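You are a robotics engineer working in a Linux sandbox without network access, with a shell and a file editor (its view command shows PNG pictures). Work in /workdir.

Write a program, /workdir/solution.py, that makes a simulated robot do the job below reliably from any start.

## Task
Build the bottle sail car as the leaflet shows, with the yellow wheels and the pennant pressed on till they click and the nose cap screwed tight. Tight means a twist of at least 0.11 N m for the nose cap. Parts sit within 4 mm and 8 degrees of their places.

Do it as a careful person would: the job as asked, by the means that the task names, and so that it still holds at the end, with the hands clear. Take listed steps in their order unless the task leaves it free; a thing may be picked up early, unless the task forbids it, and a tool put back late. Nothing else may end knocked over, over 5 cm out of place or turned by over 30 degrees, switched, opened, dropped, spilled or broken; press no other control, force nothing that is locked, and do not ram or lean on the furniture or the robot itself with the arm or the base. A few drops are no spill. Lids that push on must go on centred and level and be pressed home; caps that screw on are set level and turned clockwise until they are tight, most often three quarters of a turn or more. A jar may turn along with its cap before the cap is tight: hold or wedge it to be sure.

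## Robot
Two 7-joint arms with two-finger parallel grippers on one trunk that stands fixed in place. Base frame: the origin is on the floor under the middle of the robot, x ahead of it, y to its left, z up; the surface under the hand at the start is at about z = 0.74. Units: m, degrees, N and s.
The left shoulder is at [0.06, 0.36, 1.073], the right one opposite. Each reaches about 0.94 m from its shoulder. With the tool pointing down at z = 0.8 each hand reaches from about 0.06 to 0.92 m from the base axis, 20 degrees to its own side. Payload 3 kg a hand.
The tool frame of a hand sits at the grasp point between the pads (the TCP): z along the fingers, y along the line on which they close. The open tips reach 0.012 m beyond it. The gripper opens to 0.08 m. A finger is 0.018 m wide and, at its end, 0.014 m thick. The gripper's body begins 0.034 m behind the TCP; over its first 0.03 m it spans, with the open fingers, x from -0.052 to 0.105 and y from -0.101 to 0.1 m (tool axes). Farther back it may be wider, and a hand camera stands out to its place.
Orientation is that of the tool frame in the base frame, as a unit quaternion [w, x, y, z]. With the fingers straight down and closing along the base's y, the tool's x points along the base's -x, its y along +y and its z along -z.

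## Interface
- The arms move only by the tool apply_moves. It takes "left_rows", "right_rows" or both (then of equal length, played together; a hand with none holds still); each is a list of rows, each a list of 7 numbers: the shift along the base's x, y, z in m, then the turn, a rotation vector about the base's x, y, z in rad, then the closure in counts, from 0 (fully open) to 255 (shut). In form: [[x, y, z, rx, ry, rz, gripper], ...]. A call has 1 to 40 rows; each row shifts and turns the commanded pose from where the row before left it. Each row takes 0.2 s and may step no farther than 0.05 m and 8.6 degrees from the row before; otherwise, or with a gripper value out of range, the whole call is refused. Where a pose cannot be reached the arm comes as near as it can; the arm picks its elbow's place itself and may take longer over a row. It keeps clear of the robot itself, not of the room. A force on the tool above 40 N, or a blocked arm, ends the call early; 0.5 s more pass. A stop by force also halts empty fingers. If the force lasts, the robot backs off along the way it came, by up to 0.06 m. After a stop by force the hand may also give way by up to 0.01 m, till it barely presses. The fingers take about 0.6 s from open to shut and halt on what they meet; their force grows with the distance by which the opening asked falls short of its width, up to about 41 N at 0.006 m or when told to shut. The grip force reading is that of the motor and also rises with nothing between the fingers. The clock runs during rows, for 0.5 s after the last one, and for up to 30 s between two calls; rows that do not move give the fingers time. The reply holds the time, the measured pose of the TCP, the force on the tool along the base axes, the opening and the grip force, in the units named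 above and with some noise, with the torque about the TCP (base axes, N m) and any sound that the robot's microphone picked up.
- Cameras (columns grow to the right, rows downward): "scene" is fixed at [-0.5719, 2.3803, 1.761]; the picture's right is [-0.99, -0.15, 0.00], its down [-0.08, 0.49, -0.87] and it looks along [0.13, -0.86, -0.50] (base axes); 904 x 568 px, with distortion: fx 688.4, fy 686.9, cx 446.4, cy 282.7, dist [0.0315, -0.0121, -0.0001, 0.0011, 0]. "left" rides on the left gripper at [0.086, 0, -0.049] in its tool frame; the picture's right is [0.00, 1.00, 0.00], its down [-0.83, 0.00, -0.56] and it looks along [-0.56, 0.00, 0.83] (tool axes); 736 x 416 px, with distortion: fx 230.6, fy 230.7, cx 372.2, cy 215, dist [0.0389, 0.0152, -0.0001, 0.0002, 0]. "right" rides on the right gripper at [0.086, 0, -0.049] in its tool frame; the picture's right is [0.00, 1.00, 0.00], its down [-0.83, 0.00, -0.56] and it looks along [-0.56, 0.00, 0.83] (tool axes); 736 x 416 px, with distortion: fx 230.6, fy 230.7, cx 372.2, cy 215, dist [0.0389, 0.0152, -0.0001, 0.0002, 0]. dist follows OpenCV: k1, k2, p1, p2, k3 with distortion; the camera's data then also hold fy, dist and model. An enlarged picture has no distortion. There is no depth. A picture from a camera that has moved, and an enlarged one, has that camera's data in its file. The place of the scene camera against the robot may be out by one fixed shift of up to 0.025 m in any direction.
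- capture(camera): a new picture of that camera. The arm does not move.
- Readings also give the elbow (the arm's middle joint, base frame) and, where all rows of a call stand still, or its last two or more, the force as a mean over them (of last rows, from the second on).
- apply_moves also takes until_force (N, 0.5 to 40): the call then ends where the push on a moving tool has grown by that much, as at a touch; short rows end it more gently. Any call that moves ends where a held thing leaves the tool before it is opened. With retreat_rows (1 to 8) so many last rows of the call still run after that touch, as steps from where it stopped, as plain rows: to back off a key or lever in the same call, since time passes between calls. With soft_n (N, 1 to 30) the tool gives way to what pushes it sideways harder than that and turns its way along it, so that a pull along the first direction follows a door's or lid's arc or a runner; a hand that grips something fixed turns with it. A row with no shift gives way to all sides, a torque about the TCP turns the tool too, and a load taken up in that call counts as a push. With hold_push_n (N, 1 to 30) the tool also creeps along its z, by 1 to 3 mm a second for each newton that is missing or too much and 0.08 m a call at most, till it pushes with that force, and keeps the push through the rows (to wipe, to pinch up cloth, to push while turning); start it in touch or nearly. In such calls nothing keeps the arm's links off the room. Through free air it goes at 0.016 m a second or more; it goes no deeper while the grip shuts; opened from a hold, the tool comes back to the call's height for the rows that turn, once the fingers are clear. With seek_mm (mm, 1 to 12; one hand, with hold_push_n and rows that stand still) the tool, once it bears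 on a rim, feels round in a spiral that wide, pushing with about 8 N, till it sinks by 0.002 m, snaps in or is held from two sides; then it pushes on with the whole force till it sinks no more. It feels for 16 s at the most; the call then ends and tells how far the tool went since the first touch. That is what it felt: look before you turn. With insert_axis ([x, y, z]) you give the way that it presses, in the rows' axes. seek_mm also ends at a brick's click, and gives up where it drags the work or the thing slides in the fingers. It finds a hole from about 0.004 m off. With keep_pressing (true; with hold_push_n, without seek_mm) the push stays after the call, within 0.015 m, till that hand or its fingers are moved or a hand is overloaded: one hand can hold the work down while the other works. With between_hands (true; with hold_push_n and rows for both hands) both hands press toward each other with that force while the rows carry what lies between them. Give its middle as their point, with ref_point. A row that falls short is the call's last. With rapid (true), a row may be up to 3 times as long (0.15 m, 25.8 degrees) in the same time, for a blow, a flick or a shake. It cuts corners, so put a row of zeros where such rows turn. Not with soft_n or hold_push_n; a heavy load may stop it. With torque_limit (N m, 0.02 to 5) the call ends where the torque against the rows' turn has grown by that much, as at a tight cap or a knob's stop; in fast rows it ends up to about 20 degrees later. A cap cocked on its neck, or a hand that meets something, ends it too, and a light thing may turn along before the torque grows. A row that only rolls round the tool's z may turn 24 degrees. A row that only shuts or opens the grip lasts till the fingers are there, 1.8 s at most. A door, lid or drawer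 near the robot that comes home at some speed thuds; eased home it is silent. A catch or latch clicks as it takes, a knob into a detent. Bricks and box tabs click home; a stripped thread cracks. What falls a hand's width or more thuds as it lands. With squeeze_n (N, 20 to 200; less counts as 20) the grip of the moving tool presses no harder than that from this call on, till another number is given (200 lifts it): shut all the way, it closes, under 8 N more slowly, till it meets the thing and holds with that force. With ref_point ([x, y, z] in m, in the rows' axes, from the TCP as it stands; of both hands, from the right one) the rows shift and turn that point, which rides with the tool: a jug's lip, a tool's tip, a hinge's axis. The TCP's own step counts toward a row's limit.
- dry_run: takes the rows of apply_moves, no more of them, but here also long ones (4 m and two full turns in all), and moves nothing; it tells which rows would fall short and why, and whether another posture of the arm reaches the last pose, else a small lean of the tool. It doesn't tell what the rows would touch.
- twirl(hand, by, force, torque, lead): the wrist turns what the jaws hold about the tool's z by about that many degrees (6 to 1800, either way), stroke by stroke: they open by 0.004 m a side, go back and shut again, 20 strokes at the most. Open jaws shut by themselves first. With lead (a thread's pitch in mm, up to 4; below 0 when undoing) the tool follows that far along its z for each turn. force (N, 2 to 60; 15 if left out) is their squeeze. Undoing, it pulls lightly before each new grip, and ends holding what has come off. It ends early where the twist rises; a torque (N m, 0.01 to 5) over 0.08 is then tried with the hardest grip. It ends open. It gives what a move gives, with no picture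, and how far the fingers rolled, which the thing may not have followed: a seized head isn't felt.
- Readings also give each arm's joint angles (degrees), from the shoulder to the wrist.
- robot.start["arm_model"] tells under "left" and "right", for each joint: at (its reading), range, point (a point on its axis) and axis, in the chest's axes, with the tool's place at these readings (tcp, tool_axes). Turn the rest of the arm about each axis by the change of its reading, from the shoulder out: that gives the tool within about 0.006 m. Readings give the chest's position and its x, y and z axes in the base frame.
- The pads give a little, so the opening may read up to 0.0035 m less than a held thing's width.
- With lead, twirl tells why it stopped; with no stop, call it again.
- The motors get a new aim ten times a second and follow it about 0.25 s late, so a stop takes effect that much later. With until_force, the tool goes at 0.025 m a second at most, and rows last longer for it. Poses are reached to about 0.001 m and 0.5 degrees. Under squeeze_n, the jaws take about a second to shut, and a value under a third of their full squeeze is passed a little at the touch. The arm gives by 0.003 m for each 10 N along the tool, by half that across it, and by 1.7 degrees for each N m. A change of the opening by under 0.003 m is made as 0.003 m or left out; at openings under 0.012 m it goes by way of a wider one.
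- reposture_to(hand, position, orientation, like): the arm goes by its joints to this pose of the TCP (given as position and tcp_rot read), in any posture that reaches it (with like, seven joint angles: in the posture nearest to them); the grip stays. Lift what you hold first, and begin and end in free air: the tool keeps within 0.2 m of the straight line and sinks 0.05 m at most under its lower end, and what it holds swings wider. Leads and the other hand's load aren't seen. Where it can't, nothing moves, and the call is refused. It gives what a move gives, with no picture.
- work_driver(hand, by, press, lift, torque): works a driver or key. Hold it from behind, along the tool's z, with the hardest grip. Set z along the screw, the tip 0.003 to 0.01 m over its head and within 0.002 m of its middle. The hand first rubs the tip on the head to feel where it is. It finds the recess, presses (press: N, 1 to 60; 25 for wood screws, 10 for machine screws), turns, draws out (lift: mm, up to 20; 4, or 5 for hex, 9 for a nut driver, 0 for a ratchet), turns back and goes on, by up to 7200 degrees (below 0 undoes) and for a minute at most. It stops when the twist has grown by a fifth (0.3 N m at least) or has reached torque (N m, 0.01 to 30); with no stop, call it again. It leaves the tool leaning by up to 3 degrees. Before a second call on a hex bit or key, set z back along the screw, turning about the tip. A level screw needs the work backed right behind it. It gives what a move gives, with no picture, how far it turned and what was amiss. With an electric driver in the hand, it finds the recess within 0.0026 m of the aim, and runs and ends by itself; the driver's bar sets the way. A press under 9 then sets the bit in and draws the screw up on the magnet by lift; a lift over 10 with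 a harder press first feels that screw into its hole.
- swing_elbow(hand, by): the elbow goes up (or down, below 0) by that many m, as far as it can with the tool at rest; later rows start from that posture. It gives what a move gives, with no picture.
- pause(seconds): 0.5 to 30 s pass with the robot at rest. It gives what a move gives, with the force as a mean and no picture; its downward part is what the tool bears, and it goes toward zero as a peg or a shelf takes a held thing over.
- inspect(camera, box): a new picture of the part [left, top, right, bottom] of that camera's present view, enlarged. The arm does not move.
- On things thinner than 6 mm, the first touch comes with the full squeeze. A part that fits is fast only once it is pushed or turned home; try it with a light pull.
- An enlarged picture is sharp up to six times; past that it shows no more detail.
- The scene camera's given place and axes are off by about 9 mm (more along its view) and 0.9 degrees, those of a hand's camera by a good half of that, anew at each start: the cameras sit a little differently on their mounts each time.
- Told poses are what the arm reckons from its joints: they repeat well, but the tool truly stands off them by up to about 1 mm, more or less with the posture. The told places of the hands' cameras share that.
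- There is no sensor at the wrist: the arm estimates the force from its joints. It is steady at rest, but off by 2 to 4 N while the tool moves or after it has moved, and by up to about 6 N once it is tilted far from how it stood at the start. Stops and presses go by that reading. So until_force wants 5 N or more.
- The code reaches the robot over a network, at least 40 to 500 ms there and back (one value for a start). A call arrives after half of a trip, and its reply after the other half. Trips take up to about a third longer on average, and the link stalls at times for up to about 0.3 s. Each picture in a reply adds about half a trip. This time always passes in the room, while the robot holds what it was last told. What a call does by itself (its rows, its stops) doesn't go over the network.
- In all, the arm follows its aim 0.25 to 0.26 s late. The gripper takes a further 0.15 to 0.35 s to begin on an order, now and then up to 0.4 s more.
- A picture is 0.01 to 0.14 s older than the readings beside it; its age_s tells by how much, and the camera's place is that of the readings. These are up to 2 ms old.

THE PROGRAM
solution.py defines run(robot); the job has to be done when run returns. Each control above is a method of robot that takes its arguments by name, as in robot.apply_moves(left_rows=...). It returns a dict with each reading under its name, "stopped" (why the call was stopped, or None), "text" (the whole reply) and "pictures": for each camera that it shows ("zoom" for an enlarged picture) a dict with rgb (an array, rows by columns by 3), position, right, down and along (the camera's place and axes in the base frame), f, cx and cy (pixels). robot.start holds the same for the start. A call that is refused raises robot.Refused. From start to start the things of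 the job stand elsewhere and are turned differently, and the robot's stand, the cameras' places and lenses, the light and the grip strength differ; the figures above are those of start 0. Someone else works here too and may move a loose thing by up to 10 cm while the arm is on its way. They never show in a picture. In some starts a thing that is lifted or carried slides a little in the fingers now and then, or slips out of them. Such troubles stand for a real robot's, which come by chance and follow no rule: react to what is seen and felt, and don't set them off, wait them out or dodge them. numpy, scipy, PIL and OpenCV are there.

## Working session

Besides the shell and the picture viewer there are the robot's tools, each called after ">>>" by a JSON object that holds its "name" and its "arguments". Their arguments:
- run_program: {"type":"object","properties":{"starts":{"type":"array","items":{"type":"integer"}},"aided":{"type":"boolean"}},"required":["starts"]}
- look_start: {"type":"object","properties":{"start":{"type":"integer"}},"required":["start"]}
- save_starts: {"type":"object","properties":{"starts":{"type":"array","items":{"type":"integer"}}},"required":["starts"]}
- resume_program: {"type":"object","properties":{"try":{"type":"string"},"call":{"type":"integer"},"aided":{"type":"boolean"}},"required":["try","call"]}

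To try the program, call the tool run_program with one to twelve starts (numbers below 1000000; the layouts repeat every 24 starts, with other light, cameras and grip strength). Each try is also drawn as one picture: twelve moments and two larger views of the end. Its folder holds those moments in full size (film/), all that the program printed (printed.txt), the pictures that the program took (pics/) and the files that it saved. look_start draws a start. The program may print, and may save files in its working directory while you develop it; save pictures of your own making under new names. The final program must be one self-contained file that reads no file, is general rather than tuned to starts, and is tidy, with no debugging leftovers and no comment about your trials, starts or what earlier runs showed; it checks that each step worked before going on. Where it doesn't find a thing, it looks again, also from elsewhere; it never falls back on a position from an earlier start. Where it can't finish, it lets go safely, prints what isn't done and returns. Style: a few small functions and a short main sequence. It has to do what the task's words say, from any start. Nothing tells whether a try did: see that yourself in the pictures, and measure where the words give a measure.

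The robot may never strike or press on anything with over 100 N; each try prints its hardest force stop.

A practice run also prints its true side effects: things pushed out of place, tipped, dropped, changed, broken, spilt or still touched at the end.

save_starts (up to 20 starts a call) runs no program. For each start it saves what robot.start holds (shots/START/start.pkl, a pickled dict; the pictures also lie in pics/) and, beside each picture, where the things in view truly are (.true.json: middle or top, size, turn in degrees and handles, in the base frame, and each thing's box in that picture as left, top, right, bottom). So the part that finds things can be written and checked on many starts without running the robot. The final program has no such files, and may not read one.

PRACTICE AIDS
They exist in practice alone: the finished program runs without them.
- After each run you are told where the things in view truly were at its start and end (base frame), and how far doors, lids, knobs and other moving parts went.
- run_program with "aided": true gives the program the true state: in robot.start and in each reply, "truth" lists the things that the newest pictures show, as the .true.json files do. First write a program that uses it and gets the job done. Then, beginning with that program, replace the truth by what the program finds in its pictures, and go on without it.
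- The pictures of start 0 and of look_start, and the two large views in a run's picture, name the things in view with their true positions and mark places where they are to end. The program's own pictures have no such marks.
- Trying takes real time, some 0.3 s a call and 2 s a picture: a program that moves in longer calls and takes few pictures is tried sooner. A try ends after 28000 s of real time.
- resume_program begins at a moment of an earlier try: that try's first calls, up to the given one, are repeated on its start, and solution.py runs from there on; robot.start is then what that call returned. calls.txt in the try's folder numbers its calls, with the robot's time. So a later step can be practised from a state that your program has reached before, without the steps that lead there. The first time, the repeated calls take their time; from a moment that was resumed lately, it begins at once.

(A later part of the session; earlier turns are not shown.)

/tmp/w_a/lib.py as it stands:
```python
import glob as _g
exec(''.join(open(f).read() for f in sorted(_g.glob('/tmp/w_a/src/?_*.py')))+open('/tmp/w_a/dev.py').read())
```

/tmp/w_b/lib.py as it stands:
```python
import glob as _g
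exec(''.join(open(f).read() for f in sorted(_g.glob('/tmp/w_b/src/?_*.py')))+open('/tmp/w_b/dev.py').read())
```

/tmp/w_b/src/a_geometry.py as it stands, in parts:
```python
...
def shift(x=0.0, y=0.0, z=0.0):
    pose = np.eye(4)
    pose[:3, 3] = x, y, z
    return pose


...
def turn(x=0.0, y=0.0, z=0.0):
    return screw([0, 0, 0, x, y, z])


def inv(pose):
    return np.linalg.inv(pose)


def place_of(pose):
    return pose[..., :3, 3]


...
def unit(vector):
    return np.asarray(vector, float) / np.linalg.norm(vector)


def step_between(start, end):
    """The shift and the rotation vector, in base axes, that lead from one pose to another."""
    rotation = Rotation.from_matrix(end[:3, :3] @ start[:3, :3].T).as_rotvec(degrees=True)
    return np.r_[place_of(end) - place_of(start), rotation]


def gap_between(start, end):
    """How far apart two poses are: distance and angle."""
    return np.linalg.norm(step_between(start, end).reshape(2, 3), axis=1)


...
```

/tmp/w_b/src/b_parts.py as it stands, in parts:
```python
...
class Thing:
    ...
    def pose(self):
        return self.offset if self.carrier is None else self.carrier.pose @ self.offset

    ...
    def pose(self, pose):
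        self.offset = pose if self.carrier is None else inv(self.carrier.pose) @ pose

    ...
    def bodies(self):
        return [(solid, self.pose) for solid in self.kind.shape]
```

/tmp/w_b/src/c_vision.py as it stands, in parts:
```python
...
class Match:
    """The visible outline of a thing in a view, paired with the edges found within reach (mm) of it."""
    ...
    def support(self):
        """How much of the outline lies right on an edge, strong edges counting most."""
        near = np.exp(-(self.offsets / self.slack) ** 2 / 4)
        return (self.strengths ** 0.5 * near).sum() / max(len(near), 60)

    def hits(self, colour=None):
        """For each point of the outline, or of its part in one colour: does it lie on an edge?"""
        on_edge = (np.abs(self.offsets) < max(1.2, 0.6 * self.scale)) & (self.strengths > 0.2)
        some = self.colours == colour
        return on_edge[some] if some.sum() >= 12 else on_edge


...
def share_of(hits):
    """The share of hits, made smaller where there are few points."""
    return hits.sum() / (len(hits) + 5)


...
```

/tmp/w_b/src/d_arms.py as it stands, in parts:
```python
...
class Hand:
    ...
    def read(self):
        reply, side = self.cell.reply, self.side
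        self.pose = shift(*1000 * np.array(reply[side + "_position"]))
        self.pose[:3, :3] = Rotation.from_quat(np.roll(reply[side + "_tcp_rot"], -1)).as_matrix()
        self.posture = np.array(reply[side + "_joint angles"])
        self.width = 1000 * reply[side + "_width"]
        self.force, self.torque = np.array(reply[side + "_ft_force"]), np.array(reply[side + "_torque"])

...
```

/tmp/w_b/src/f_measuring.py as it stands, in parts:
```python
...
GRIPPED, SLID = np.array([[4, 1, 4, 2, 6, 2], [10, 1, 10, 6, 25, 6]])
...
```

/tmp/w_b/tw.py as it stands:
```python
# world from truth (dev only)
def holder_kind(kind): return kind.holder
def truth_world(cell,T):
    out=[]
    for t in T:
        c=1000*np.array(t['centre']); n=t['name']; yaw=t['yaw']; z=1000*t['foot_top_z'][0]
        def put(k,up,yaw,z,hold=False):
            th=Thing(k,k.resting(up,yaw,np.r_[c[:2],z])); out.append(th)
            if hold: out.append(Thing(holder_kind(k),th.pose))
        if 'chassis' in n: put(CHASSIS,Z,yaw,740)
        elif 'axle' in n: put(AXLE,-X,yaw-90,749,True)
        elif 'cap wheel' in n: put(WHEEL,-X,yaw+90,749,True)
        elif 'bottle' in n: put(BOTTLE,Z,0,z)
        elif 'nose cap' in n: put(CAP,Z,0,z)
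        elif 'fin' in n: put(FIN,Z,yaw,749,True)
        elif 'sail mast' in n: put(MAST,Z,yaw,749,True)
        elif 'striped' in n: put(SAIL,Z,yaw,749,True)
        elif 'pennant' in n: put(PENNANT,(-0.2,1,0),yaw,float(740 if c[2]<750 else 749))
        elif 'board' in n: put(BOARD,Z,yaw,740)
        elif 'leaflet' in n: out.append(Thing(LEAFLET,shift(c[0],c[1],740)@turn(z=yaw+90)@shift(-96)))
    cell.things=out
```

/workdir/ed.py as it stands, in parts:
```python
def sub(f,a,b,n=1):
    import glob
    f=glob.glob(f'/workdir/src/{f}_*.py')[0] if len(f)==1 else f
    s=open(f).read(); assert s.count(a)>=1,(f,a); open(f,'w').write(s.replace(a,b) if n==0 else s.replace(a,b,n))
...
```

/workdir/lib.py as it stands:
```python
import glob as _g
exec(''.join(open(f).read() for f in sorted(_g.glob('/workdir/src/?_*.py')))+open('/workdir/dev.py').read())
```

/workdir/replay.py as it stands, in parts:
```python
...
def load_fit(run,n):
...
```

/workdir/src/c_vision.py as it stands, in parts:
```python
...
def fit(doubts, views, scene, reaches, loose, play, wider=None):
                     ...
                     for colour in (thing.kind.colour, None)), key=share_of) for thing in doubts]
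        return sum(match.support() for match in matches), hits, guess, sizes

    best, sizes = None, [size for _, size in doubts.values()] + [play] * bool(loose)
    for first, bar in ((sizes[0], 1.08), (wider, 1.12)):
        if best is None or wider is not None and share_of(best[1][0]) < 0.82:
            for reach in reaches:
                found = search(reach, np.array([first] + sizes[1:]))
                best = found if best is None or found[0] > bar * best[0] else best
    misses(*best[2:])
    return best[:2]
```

```bash
cd /workdir && cat ed.py && python - <<'E'
from ed import *
sub('c',"""                best = found if best is None or found[0] > bar * best[0] else best
""","""                if best is None or found[0] > bar * best[0] and share_of(found[1][0]) > share_of(best[1][0]) - 0.08:
                    best = found
""")
E
cat > /tmp/capv.py <<'E'
exec(open('/workdir/replay.py').read())
import re,sys
fit=_fit
for n in (135,136,137):
  for reach in (2,5,12):
   for w in (GRIPPED,SLID):
    T,D,V,a=load_fit('030_start155',n); c,b=list(D)[:2]; p=c.pose; D[c]=(D[c][0],w)
    s,h=fit(D,V,T,(reach,),a[1],a[2],None)
    B=[x for t in T for x in t.bodies()]
    R=inv(b.pose)@c.pose; print(n,reach,w[0],f'sup {s:.2f} share {share_of(h[0]):.2f} xy {np.hypot(*R[:2,3]):.1f} out {R[2,3]-115.3:.1f} dz {step_between(p,c.pose)[2]:.1f} rot {gap_between(p,c.pose)[1]:.1f}',[(len(m.points),round(m.support(),2)) for m in [Match(v,t,1,B) for v in V for t in D]])
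for run,ns in (('030_start155',[132,133,138,140,141,143,144,145,146,156,157,162,164,165,166,167,168,169,170,171,180,181,183,184,190]),('026_start126',[88,89]),('026_start128',[100,101]),('028_start125',[12,13])):
  for n in ns:
    T,D,V,a=load_fit(run,n); t=list(D)[0]; v=V[0]; fit(D,V,T,(2,5),[],a[2],None)
    look=unit(t.middle-place_of(v.camera))@t.pose[:3,2]
    if look<0: t.pose=t.pose@shift(z=13)@turn(x=180)
    s,h=fit({t:(shift(*t.middle),np.array([1,1,1,3,3,3.]))},V,T,(2,),[],a[2],None)
    M=Match(v,t,1,[b for x in T for b in x.bodies()]); s=M.colours=='dark'
    print(run[-3:],n,'cos %.2f'%abs(look),'ring %.2f/%d'%(M.hits()[s].mean(),s.sum()),end=' | ')
E
OMP_NUM_THREADS=1 python /tmp/capv.py
```

```text
def sub(f,a,b,n=1):
    import glob
    f=glob.glob(f'/workdir/src/{f}_*.py')[0] if len(f)==1 else f
    s=open(f).read(); assert s.count(a)>=1,(f,a); open(f,'w').write(s.replace(a,b) if n==0 else s.replace(a,b,n))
def cut(f,a,b,new):
    """replace from start of a up to start of b (b None: to the end)"""
    import glob
    f=glob.glob(f'/workdir/src/{f}_*.py')[0] if len(f)==1 else f
    s=open(f).read(); i=s.index(a); j=len(s) if b is None else s.index(b,i+1); open(f,'w').write(s[:i]+new+s[j:])
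135 2 4 sup 2.17 share 0.36 xy 2.1 out 22.7 dz 3.0 rot 6.0 [(146, np.float64(0.32)), (193, np.float64(0.27)), (77, np.float64(0.42)), (0, np.float64(0.0)), (211, np.float64(0.44)), (146, np.float64(0.73))]
135 2 10 sup 2.16 share 0.38 xy 3.2 out 22.8 dz 4.1 rot 6.1 [(147, np.float64(0.31)), (193, np.float64(0.27)), (77, np.float64(0.41)), (0, np.float64(0.0)), (211, np.float64(0.44)), (147, np.float64(0.73))]
135 5 4 sup 2.27 share 0.76 xy 1.6 out 24.6 dz 1.4 rot 0.8 [(151, np.float64(0.52)), (172, np.float64(0.41)), (64, np.float64(0.47)), (0, np.float64(0.0)), (217, np.float64(0.36)), (137, np.float64(0.51))]
135 5 10 sup 2.27 share 0.74 xy 1.5 out 24.6 dz 1.6 rot 2.4 [(156, np.float64(0.52)), (172, np.float64(0.41)), (64, np.float64(0.47)), (0, np.float64(0.0)), (218, np.float64(0.36)), (137, np.float64(0.51))]
135 12 4 sup 2.18 share 0.67 xy 3.0 out 22.8 dz 0.1 rot 6.2 [(148, np.float64(0.4)), (173, np.float64(0.41)), (65, np.float64(0.48)), (0, np.float64(0.0)), (218, np.float64(0.34)), (137, np.float64(0.55))]
135 12 10 sup 2.20 share 0.58 xy 1.3 out 24.2 dz 1.7 rot 2.4 [(151, np.float64(0.4)), (173, np.float64(0.41)), (64, np.float64(0.49)), (0, np.float64(0.0)), (218, np.float64(0.34)), (137, np.float64(0.55))]
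136 2 4 sup 2.22 share 0.44 xy 0.8 out 15.0 dz 0.7 rot 0.3 [(140, np.float64(0.34)), (197, np.float64(0.26)), (46, np.float64(0.41)), (0, np.float64(0.0)), (209, np.float64(0.43)), (137, np.float64(0.78))]
136 2 10 sup 2.22 share 0.44 xy 0.9 out 15.0 dz 0.8 rot 0.4 [(140, np.float64(0.34)), (197, np.float64(0.26)), (46, np.float64(0.41)), (0, np.float64(0.0)), (209, np.float64(0.43)), (137, np.float64(0.78))]
136 5 4 sup 2.24 share 0.86 xy 2.8 out 16.5 dz -0.7 rot 5.5 [(144, np.float64(0.58)), (172, np.float64(0.37)), (44, np.float64(0.35)), (0, np.float64(0.0)), (214, np.float64(0.35)), (130, np.float64(0.58))]
136 5 10 sup 2.24 share 0.86 xy 2.7 out 16.5 dz -0.6 rot 5.5 [(144, np.float64(0.59)), (172, np.float64(0.37)), (44, np.float64(0.35)), (0, np.float64(0.0)), (214, np.float64(0.35)), (130, np.float64(0.58))]
136 12 4 sup 2.28 share 0.86 xy 2.6 out 16.6 dz -0.6 rot 5.6 [(144, np.float64(0.59)), (173, np.float64(0.38)), (44, np.float64(0.36)), (0, np.float64(0.0)), (215, np.float64(0.34)), (130, np.float64(0.61))]
136 12 10 sup 2.27 share 0.86 xy 2.4 out 16.6 dz -0.4 rot 5.7 [(144, np.float64(0.58)), (173, np.float64(0.38)), (43, np.float64(0.36)), (0, np.float64(0.0)), (215, np.float64(0.34)), (130, np.float64(0.61))]
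137 2 4 sup 2.13 share 0.44 xy 1.3 out 9.0 dz 0.5 rot 1.2 [(148, np.float64(0.33)), (187, np.float64(0.28)), (45, np.float64(0.37)), (0, np.float64(0.0)), (207, np.float64(0.41)), (140, np.float64(0.73))]
137 2 10 sup 2.12 share 0.46 xy 1.2 out 8.9 dz 0.5 rot 1.4 [(149, np.float64(0.33)), (187, np.float64(0.28)), (45, np.float64(0.37)), (0, np.float64(0.0)), (207, np.float64(0.41)), (140, np.float64(0.73))]
137 5 4 sup 2.04 share 0.86 xy 3.4 out 10.8 dz -2.1 rot 4.8 [(152, np.float64(0.55)), (156, np.float64(0.43)), (37, np.float64(0.24)), (0, np.float64(0.0)), (214, np.float64(0.37)), (132, np.float64(0.44))]
137 5 10 sup 2.04 share 0.86 xy 3.4 out 10.8 dz -2.1 rot 4.9 [(152, np.float64(0.56)), (156, np.float64(0.43)), (37, np.float64(0.24)), (0, np.float64(0.0)), (214, np.float64(0.37)), (132, np.float64(0.45))]
137 12 4 sup 2.08 share 0.86 xy 3.3 out 10.8 dz -2.0 rot 4.9 [(152, np.float64(0.56)), (157, np.float64(0.43)), (37, np.float64(0.23)), (0, np.float64(0.0)), (214, np.float64(0.38)), (133, np.float64(0.47))]
137 12 10 sup 2.08 share 0.86 xy 3.3 out 10.8 dz -2.0 rot 5.0 [(152, np.float64(0.56)), (157, np.float64(0.43)), (37, np.float64(0.23)), (0, np.float64(0.0)), (214, np.float64(0.38)), (133, np.float64(0.47))]
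155 132 cos 0.47 ring 0.00/106 | 155 133 cos 0.19 ring 0.36/104 | 155 138 cos 0.18 ring 0.68/100 | 155 140 cos 0.90 ring 0.17/122 | 155 141 cos 1.00 ring 0.00/151 | 155 143 cos 0.89 ring 0.00/115 | 155 144 cos 0.39 ring 0.84/101 | 155 145 cos 0.73 ring 0.66/118 | 155 146 cos 0.73 ring 0.75/120 | 155 156 cos 0.58 ring 0.95/109 | 155 157 cos 0.32 ring 0.86/99 | 155 162 cos 0.32 ring 0.77/101 | 155 164 cos 0.68 ring 0.96/108 | 155 165 cos 0.88 ring 0.98/130 | 155 166 cos 0.88 ring 0.98/131 | 155 167 cos 0.67 ring 0.90/108 | 155 168 cos 0.21 ring 0.98/104 | 155 169 cos 0.48 ring 0.83/96 | 155 170 cos 0.48 ring 0.75/97 | 155 171 cos 0.48 ring 0.93/87 | 155 180 cos 0.93 ring 0.21/121 | 155 181 cos 0.99 ring 0.00/122 | 155 183 cos 0.45 ring 1.00/72 | 155 184 cos 0.21 ring 0.90/103 | 155 190 cos 0.21 ring 0.96/102 | 126 88 cos 0.51 ring 0.00/107 | 126 89 cos 0.25 ring 0.06/104 | 128 100 cos 0.49 ring 0.05/105 | 128 101 cos 0.23 ring 0.27/102 | 125 12 cos 0.50 ring 0.01/104 | 125 13 cos 0.22 ring 0.13/102 | 
```

```bash
cd /workdir && python - <<'E'
from ed import *
sub('c',"""                if best is None or found[0] > bar * best[0] and share_of(found[1][0]) > share_of(best[1][0]) - 0.08:
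                    best = found
""","""                best = found if best is None or found[0] > bar * best[0] else best
""")
E
awk '$1>1744 && $1<1900' runs/030_start155/log.txt | grep -v -E "SWING|swing from" | sed -E 's/ +/ /g; s/ M \[[^]]*\]//' | cut -c1-215 | head -90
```

```text
1744.6 fit#168 (0.6s) cap 0.99/177 d=[-1.1 1.5 -0.2 0. 0.1 0.6]
1748.4 r 5 {'until_force': 8} [781.5 0.5 759.9] w48.9 F [-1.6 -1.2 0.2] 
1749.8 r 1 {'squeeze_n': 200} [781.3 0.6 759.7] w31.3 F [-1.6 -1.2 0.2] 
1751.5 fit#169 (0.5s) cap 0.96/109 d=[-0.8 0.7 -1.7 -0. -0.7 0.1]
1764.2 fit#170 (0.6s) cap 0.85/240 d=[ 0.5 -0.8 -0.3 -0.6 -0. 0.1]
1764.2 grasp plan(left c=5.14 w=32 at [623. 14. 902.] z[-0.2 -0.9 -0.2] x[ 0.7 -0.3 0.7] -> [659. 54. 798.] z[ 0. -0.9 -0.3] x[ 0. -0.3 0.9]) cap
1776.4 fit#171 (0.6s) cap 0.87/196 d=[-0.7 -1.5 3. -0.1 0.7 0.3]
1780.1 l 5 {'until_force': 8} [622.6 13.2 905.5] w50.4 F [ 1.9 5.9 -0.5] 
1785.7 l 1 {'squeeze_n': 200} [622.6 15.3 904.8] w35.5 F [3.4 6.7 0.4] 
1785.7 grasp TROUBLE the jaws did not get round the cap
1785.7 fetch TROUBLE the jaws did not get round the cap
1785.7 TROUBLE the jaws did not get round the cap
1785.7 recover 
1785.7 back_off right
1785.7 fit#172 (0.6s) cap 0.98/146 d=[ 1.1 1.4 -3.5 0.6 -0.2 0.5]
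1785.7 plan_rest cap [] 
1785.7 -> plan(right c=0.22 w=32 at [620. -2. 906.] z[ 0. 0.5 -0.9] x[-0. 0.9 0.5] -> [785. 1. 762.] z[ 0.5 -0. -0.9] x[ 0.9 -0. 0.5]) (1.0s)
1785.7 put plan(right c=0.22 w=32 at [620. -2. 906.] z[ 0. 0.5 -0.9] x[-0. 0.9 0.5] -> [785. 1. 762.] z[ 0.5 -0. -0.9] x[ 0.9 -0. 0.5]) cap
1785.7 put TROUBLE the right hand did not arrive: there is no clear way
1785.7 lower right
1790.5 r 15 {} [619.5 -7.5 912.3] w31.3 F [ 0.6 -0.8 -2.3] stopped in row 2 (right hand): the force on the tool passed its limit at 40 N (the readings are from after the stop) (hand on the other arm); the commanded 
1790.5 lower TROUBLE the right hand did not arrive: stopped in row 2 (right hand): the force on the tool passed its limit at 40 N (the readings are from after the stop) (hand on the other arm); the commanded pose is
1790.5 back_off TROUBLE the right hand did not arrive: stopped in row 2 (right hand): the force on the tool passed its limit at 40 N (the readings are from after the stop) (hand on the other arm); the commanded pose
1790.5 recover TROUBLE the right hand did not arrive: stopped in row 2 (right hand): the force on the tool passed its limit at 40 N (the readings are from after the stop) (hand on the other arm); the commanded pose 
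1790.5 TROUBLE the right hand did not arrive: stopped in row 2 (right hand): the force on the tool passed its limit at 40 N (the readings are from after the stop) (hand on the other arm); the commanded pose is now t
1790.5 recover 
1790.5 back_off right
1790.5 fit#173 (0.6s) cap 0.97/120 d=[-0.3 0.3 0.4 -0.4 0.1 -0.3]
1790.5 plan_rest cap [] 
1790.5 -> plan(right c=1.76 w=32 at [620. -8. 912.] z[ 0. 0.5 -0.9] x[-0. 0.9 0.5] -> [785. 0. 762.] z[ 0.5 -0. -0.9] x[ 0.9 -0. 0.5]) (1.1s)
1790.5 put plan(right c=1.76 w=32 at [620. -8. 912.] z[ 0. 0.5 -0.9] x[-0. 0.9 0.5] -> [785. 0. 762.] z[ 0.5 -0. -0.9] x[ 0.9 -0. 0.5]) cap
1790.5 put TROUBLE the right hand did not arrive: there is no clear way
1790.5 lower right
1795.4 r 15 {} [616.6 -30.9 956.2] w31.3 F [-0.4 0.8 -0.7] stopped in row 3 (left hand): the held thing left the tool; the commanded pose is now the measured one {'stopped in row 3 (left hand)': 'the held thing left
1795.4 lower TROUBLE the right hand did not arrive: stopped in row 3 (left hand): the held thing left the tool; the commanded pose is now the measured one
1795.4 back_off TROUBLE the right hand did not arrive: stopped in row 3 (left hand): the held thing left the tool; the commanded pose is now the measured one
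1795.4 recover TROUBLE the right hand did not arrive: stopped in row 3 (left hand): the held thing left the tool; the commanded pose is now the measured one
1795.4 TROUBLE the right hand did not arrive: stopped in row 3 (left hand): the held thing left the tool; the commanded pose is now the measured one
1795.4 recover 
1795.4 back_off right
1795.4 fit#174 (1.0s) cap 0.83/241 d=[ 0.4 -0.3 0.4 1.7 -0.1 -0.3]
1795.4 plan_rest cap [] 
1795.4 -> plan(right c=3.29 w=32 at [617. -31. 956.] z[ 0. 0.5 -0.9] x[-0. 0.9 0.5] -> [785. -29. 762.] z[ 0.5 -0. -0.9] x[ 0.9 -0. 0.5]) (1.0s)
1795.4 put plan(right c=3.29 w=32 at [617. -31. 956.] z[ 0. 0.5 -0.9] x[-0. 0.9 0.5] -> [785. -29. 762.] z[ 0.5 -0. -0.9] x[ 0.9 -0. 0.5]) cap
1795.4 put TROUBLE the right hand did not arrive: there is no clear way
1795.4 lower right
1812.0 r 40 {'until_force': 6} [769.2 -44.9 800.1] w31.3 F [-0.6 -0.1 1. ] 
1814.2 r 11 {'until_force': 6} [769. -44.8 781.4] w31.3 F [-0.7 0.6 -1.2] stopped in row 7 (right hand): the force on the tool changed by as much as was asked; the commanded pose now lies on the row's line, as far a
1814.2 let_go right
1818.3 back_off left
1818.3 let_go left
1823.1 SAVED cap t=1823.10
1823.1 survey 
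1836.6 recognise#175 blue [744. -15. 780.] -> ('cap', [774.0, -44.0, 756.0], [-1.0, 0.0, -0.01], -91, '') 3.9s
1836.6 station [cap] -90
1836.6 make_room [cap] -90
1836.6 plan_work_place [] -90
1836.6 -> [pose[660. -40. 761.] h-75 []] (1.0s)
1836.6 fetch chassis 
1836.6 grasp plan(right c=0.52 w=56 at [652. -8. 796.] z[-0. -0. -1.] x[-0. -1. 0.] -> [651. -7. 797.] z[-0. 0. -1.] x[ 0.3 -1. -0. ]) chassis
1856.2 fit#176 (0.7s) chassis 0.86/259 d=[ 0.3 0.9 -0.7 0.1 -0.1 0.2]
1859.9 r 5 {'until_force': 8} [651.9 -7.3 795.6] w73.9 F [0.6 1.2 0.8] 
1861.7 r 1 {'squeeze_n': 200} [652.2 -7.5 795.7] w55.0 F [0. 1.4 0.2] 
1863.4 fit#177 (0.7s) chassis 0.94/215 d=[ 0.6 0.5 -0.5 -0.2 -0. -0.1]
1863.4 put plan(right c=0.52 w=56 at [652. -8. 796.] z[-0. -0. -1.] x[-0. -1. 0.] -> [651. -7. 797.] z[-0. 0. -1.] x[ 0.3 -1. -0. ]) chassis
1867.6 fit#178 (0.8s) chassis 0.95/217 d=[-0.1 -0.3 -0.2 0.1 0.1 -0.2]
1871.2 r 9 {'until_force': 7} [650.7 -8.1 797.4] w55.0 F [-0.5 0.3 -0.2] 
1871.2 let_go right
1873.9 fit#179 (0.8s) chassis 0.87/252 d=[ 0. -0.6 -0.8 -0.4 0.1 0.2]
1873.9 fetch cap 
1873.9 plan_regrip cap [ ] []
1873.9 -> plan(inf) (20.6s)
1873.9 plan_meeting cap [ ] []
1873.9 -> plan(right c=7.04 w=32 at [776. -42. 765.] z[-0.2 0.5 -0.8] x[-0.1 -0.9 -0.5] -> [623. -0. 909.] z[ 0.2 0.5 -0.8] x[-0.7 -0.5 -0.5]) (40.0s)
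1873.9 grasp plan(right c=7.04 w=32 at [776. -42. 765.] z[-0.2 0.5 -0.8] x[-0.1 -0.9 -0.5] -> [623. -0. 909.] z[ 0.2 0.5 -0.8] x[-0.7 -0.5 -0.5]) cap
```

```bash
cd /workdir && cat t9.py; cat fake.py | cut -c1-220; head -c 2500 /tmp/w_b/out/16.txt; echo; cat /tmp/w_b/out/15.txt /tmp/w_b/out/7.txt | cut -c1-220; grep -h CLASH /tmp/w_b/out/{0,5,10}.txt | cut -c1-200
```

```text
# [DROP=p] [SEED=k] [FROM=name] t9.py N... : whole job on the kinematic fake, with collision check and mock drops
import sys,time,traceback
exec(open('fake.py').read()); exec(open('tw.py').read())
VERB=os.environ.get('V'); DROP=float(os.environ.get('DROP',0)); FROM=os.environ.get('FROM')
def log(*a):
    if VERB and not str(a[0]).startswith(('push','screw','    ','stroke')): print('%6.1f'%(_CELL[0].reply['t'] if _CELL[0] else 0),*a,flush=True)
    elif a[0] in('nudge','plan_meeting','plan_rest','DROP','lower'): print('    -',*a[:3],flush=True)
_c0=Cell.__init__
def ci(s,robot): _c0(s,robot); robot.cell=s
Cell.__init__=ci
Hand.view=lambda s,*a,**k: None
fit=lambda d,*a,**k:(1,[np.ones(20)]*len(d))
os.makedirs('/tmp/fs',exist_ok=True)
def resume(cell):
    if FROM:
        b=open(FROM if '/' in FROM else f'/tmp/fs/{cell.robot.n}_{FROM}.pkl','rb').read(); restore(cell,base64.b64encode(b)); cell.ready=True
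        cell.robot.r=cell.reply=pickle.loads(b)['reply']
        for h in cell.hands: h.read()
def get_bearings(cell):
    truth_world(cell,truths.load(cell.robot.n)); cell.lost=[]; cell.built={'chassis':cell.all(CHASSIS)[0]}
    for h in cell.hands: h.play=TRUED
    xs=np.vstack([t.corners for t in cell.things]); cell.table_half=725; cell.table=shift(min(xs[:,0].min()-5,470),np.clip(0,xs[:,1].max()-700,xs[:,1].min()+700))
def survey(cell,kit=None):
    for h in cell.hands: park(h)
    for t in list(cell.lost):
        t.pose=settled(cell,t,swung(t.pose,max(t.kind.stops+t.kind.falls,key=lambda u:unit(u)@t.pose[2,:3]),Z)); cell.note(t)
def study(cell,thing): thing.vague=False
_g=grasp
def grasp(plan,thing):
    plan.hand.expect=plan.width-1
    return _g(plan,thing)
_pn=plan_nudge
def plan_nudge(cell,thing):
    p=_pn(cell,thing)
    if p.hand: p.hand.expect=0; cell.robot.nudge=thing,p
    return p
_take=take
def take(plan,thing):
    had=thing.carrier is plan.hand; r=_take(plan,thing); cell=plan.hand.cell; rng=cell.robot.rng
    if r and not had and rng.random()<DROP and cell.robot.drops[thing]<2 and (thing is not cell.car or len(cell.built)==1):
        cell.robot.drops[thing]+=1; c=thing.middle; cell.lose(thing); ups=thing.kind.stops+thing.kind.falls
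        if thing.kind is PENNANT: ups=ups[:2]
        others=np.vstack([t.skin for t in cell.things])
        for k in range(500):
            pose=turn(z=rng.uniform(0,360))@swung(np.eye(4),ups[rng.integers(len(ups))],Z)@shift(*-thing.kind.middle)
            thing.pose=settled(cell,thing,shift(*c[:2]+rng.normal(0,25+k/3,2))@pose)
            if footing(cell,thing.skin,others)>2.5: break
        log('DROP',thing.kind.name,(thing.middle.round().tolist(),thing.pose[2,:3].round(1).tolist())); plan.hand.expect=0
        raise Trouble('slipped')
    return r
_am=Fake.apply_moves
def why(room,tool,posture):
    h=room.hand; cell=h.cell; corners,balls=moved(tool,room.corners),arm_balls(h.arm,posture,tool); arm=balls[:6]
    d=np.linalg.norm(balls[:,None]-room.balls,axis=2)-ELBOW_ROOM[:,None]-ELBOW_ROOM
    t=dict(floor=(corners[:,2]-cell.floor(corners)).min(),armfloor=arm[:,2].min()-TABLE-62,wall=cell.inset(corners)[1].min()-10,armwall=(cell.inset(arm)[1]-WALL_ROOM).min(),armthing=room.tree.query(arm)[0].min()-62)
    t['balls%s'%(tuple(map(int,np.unravel_index(d.argmin(),d.shape))),)]=d.min()
    sol=fingers(round(h.width))+HAND_BODY
    for o in cell.things:
        if o not in h.load: p=moved(inv(tool),o.skin); g=[s.distance(p).min() for s in sol]; t[o.kind.name+'/%d'%np.argmin(g)]=min(g)
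    p=moved(inv(tool)@h.other.pose,hand_skin(round(h.other.width))); t['otherhand']=min(s.distance(p).min() for s in sol)
    return ' '.join('%s %.0f'%kv for kv in sorted(t.items(),key=lambda kv:kv[1])[:2])+' |all %.0f'%room.at(tool,posture)
_tr=travel
def travel(hand,goal,legs=None):
    try: return _tr(hand,goal,legs)
    except Trouble as e:
        room=Room(hand,hand.width,hand.other,hand.load); q,st=hand.arm.solve(goal)
        print('   NOWAY',[f.name for f in traceback.extract_stack() if f.name not in('g','<module>','run','persist','fill','<genexpr>')][-4:-1],'from',place_of(hand.pose).round(),why(room,hand.pose,hand.posture),'to',place_of(goal).round(),why(room,goal,q[0]),'strain',st,hand.posture.round(),q[0].round(),flush=True); raise
def clash(s,h,poses):
    c=s.cell; nud=getattr(s,'nudge',None); room=Room(h,max(h.width,0),h.other,ignore=[nud[0]] if nud else []); worst=(0,'')
    for T,q in poses:
        g=room.at(T,q)
        if g<min(-1.3,worst[0]): worst=g,why(room,T,q)
        for t in h.load:
            P=T@inv(h.pose)@t.pose; pts=moved(P,t.kind.skin); g=(pts[:,2]-c.floor(pts,-2)).min()
            if g<min(-2.5,worst[0]): worst=g,t.kind.name+' floor'
            for o in c.things:
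                if o in h.load or o in c.built.values() or 'holder' in o.kind.name or o.kind is BOARD or np.linalg.norm(o.middle-moved(P,t.kind.middle))>o.kind.radius+t.kind.radius: continue
                g=min(sol.distance(moved(inv(o.pose),pts)).min() for sol in o.kind.shape)
                if g<min(-1,worst[0]): worst=g,t.kind.name+' '+o.kind.name
    if worst[1]: print('   CLASH %s %s %.1f t=%.0f in'%(h.side,worst[1],worst[0],s.r['t']),[f.name for f in traceback.extract_stack() if f.name not in('g','am','follow','go','_c','call','_a','ask','clash','<module>','run','persist','fill')][-4:],flush=True)
def am(s,**k):
    c=s.cell; s.trace=[]
    r=dict(_am(s,**k)); r['text']=''; r.pop('heard',0); r['stopped']=None
    for h in c.hands:
        if h.side+'_rows' in k:
            if not ('until_force' in k and traceback.extract_stack()[-9].name=='lower' or any(f.name in('lower','push') for f in traceback.extract_stack())): clash(s,h,s.trace[::2]+s.trace[-1:])
            T=s.trace[-1][0]
            if getattr(s,'nudge',None) and gap_between(T,s.nudge[1].end)[0]<1: t,p=s.nudge; t.pose=shift(*(place_of(p.end)-place_of(p.start))*46/55)@t.pose; s.done=True
            elif getattr(s,'done',0): s.nudge=None; s.done=False
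            for t in h.load:
                if t.carrier is h and t.kind in (WHEEL,PENNANT):
                    for n,seat in SEATS.items():
                        if seat.kind is t.kind and n not in c.built and seat.base in c.built and np.linalg.norm(place_of(T@t.offset)-place_of(c.seat_pose(seat)))<1.6: r['heard']='snap'
            if 'torque_limit' in k:
                s.turned=getattr(s,'turned',0)+5
                if s.turned>10: r['stopped']='torque'
    s.r=r
    return r
Fake.apply_moves=am
for n in map(int,sys.argv[1:]):
    r=Fake(n); r.n=n; r.rng=np.random.default_rng([n,int(os.environ.get('SEED',0))]); r.drops=collections.Counter(); t=time.time(); print('== layout',n,flush=True)
    try: run(r)
    except Exception: traceback.print_exc()
    print('   built',len(r.cell.built)-1,'sim %.0f s, calls %d, cpu %.0f s'%(r.r['t'],r.calls,time.time()-t),'swings',getattr(r,'swings',0),flush=True)
# kinematic stand-in for the robot (dev only)
exec(open('/workdir/lib.py').read())
import truths
class Fake:
    class Refused(Exception): pass
    def __init__(s,n):
        s.start=pickle.load(open(f'/workdir/shots/{n}/start.pkl','rb')); s.r={k:v for k,v in s.start.items() if k!='arm_model'}; s.cell=None; s.calls=0
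    def dry_run(s,**k): return dict(text='')
    def swing_elbow(s,hand,by):
        h=getattr(s.cell,hand); s.swings=getattr(s,'swings',0)+1; s.r=dict(s.r); s.r['t']+=2; q=h.arm.solve(h.pose)[0][0]
        if abs(q[6]-h.posture[6])>170: print('   fake: swing flips j7',q,h.posture)
        s.r[hand+'_joint angles']=list(q); return s.r
    def apply_moves(s,**k):
        s.calls+=1
        for h in s.cell.hands:
            rows=k.get(h.side+'_rows')
            if not rows: continue
            T,q=h.pose,h.posture; assert len(rows)<=40
            for r in rows:
                assert np.linalg.norm(r[:3])<=.05 and np.linalg.norm(r[3:6])<=np.radians(8.6),r
                T=stepped(T,np.array(r[:6])/np.repeat([1e-3,np.pi/180],3))
                q=list(h.arm.track(q,[T]*2))[-1]; st=[np.inf if np.minimum(q-h.arm.low,h.arm.high-q).min()<3 else 0]
                if np.isinf(st[0]) and not getattr(s,'warned',0): print('   fake: near limit',h.side,q,'t',round(s.r['t']))
                s.warned=np.isinf(st[0]); s.trace.append((T,q))
            s.r=dict(s.r); s.r['t']+=0.2*len(rows)+0.8
            s.r[h.side+'_position']=list(place_of(T)/1000); s.r[h.side+'_tcp_rot']=list(np.roll(Rotation.from_matrix(T[:3,:3]).as_quat(),1)); s.r[h.side+'_joint angles']=list(q)
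            w=80*(1-rows[-1][6]/255); s.r[h.side+'_width']=(max(w,getattr(h,'expect',0)) if rows[-1][6] in (255,218) else w)/1000
        return s.r
== layout 16
   fake: near limit left [ -23.7   14.6   19.1  151.    39.3   -3.4 -218.2] t 84
   CLASH left otherhand -4 chassis/0 4 |all -4 -3.6 t=118 in ['<genexpr>', 'fit_axles', 'slide_in']
   CLASH left otherhand -4 axle/0 -0 |all -4 -3.6 t=119 in ['fit_axles', 'leave', 'let_go', 'set_jaws']
   NOWAY ['fit_from_above', 'line_up'] from [ 620. -524.  830.] fin/7 34 mast/7 35 |all 30 to [663. 113. 835.] chassis/0 16 axle/0 34 |all 12 strain [inf] [  4.  49.  -1.  99. -69.  91. -31.] [  43.   58.   -3.   65.  -18.   59. -202.]
the right hand did not arrive: there is no clear way; backing off
    - plan_rest  bottle
   CLASH right mast/7 -7 fin/7 7 |all -7 -7.0 t=403 in ['<genexpr>', 'recover', 'back_off', 'let_go']
   NOWAY ['survey', 'park'] from [ 643. -438.  806.] mast/7 -7 armthing -0 |all -0 to [ 440. -380. 1080.] bottle/0 218 armwall 223 |all 30 strain [0.2] [  9.  56.   3.  88. -64.  98. -31.] [ -4. -36.  -0. 154.   5.  53. -27.]
the right hand did not arrive: there is no clear way; backing off
   NOWAY ['survey', 'park'] from [ 643. -438.  806.] mast/7 -7 armthing -0 |all -0 to [ 440. -380. 1080.] bottle/0 218 armwall 223 |all 30 strain [0.2] [  9.  56.   3.  88. -64.  98. -31.] [ -4. -36.  -0. 154.   5.  53. -27.]
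the right hand did not arrive: there is no clear way; backing off
   NOWAY ['survey', 'park'] from [ 643. -438.  806.] mast/7 -7 armthing -0 |all -0 to [ 440. -380. 1080.] bottle/0 218 armwall 223 |all 30 strain [0.2] [  9.  56.   3.  88. -64.  98. -31.] [ -4. -36.  -0. 154.   5.  53. -27.]
the right hand did not arrive: there is no clear way; backing off
   NOWAY ['survey', 'park'] from [ 643. -438.  806.] mast/7 -7 armthing -0 |all -0 to [ 440. -380. 1080.] bottle/0 218 armwall 223 |all 30 strain [0.2] [  9.  56.   3.  88. -64.  98. -31.] [ -4. -36.  -0. 154.   5.  53. -27.]
the right hand did not arrive: there is no clear way; backing off
   NOWAY ['survey', 'park'] from [ 643. -438.  806.] mast/7 -7 armthing -0 |all -0 to [ 440. -380. 1080.] bottle/0 218 armwall 223 |all 30 strain [0.2] [  9.  56.   3.  88. -64.  98. -31.] [ -4. -36.  -0. 154.   5.  53. -27.]
the right hand did not arrive: there is no clear way; backing off
   NOWAY ['survey', 'park'] from [ 643. -438.  806.] mast/7 -7 armthing -0 |all -0 to [ 440. -380. 1080.] bottle/0 218 armwall 223 |all 30 strain [0.2] [  9.  56.   3.  88. -64.  98. -31.] [ -4. -36.  -0. 154.   5.  53. -27.]
the right hand did not arrive: there is no clear way; backing off
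   NOWAY ['survey', 'p
== layout 15
   NOWAY ['take', 'grasp', 'grasp'] from [ 440.  380. 1080.] wall 224 armwall 242 |all 30 to [588. 598. 800.] armwall 2 wall 3 |all 2 strain [0.] [-24. -37.  19. 153.  19.  55. -39.] [ -29.   38.    3.  104.    5.   58. 
the left hand did not arrive: there is no clear way; backing off
The sail car is built.
   built 10 sim 807 s, calls 324, cpu 121 s swings 2
== layout 7
    - nudge  cap
    - nudge TROUBLE the cap can't be reached
the cap can't be reached; backing off
The sail car is built.
   built 10 sim 847 s, calls 334, cpu 160 s swings 3
   CLASH left floor -3 parts board/1 1 |all -3 -3.5 t=390 in ['take', 'take', 'grasp', 'grasp']
   CLASH left cap floor -4.0 t=393 in ['fetch', 'prepare', 'take', 'take']
   CLASH left wall -35 armwall 29 |all -35 -34.8 t=4 in ['survey', 'park', 'travel', 'travel']
   CLASH left cap floor -4.0 t=438 in ['fetch', 'prepare', 'take', 'take']
```

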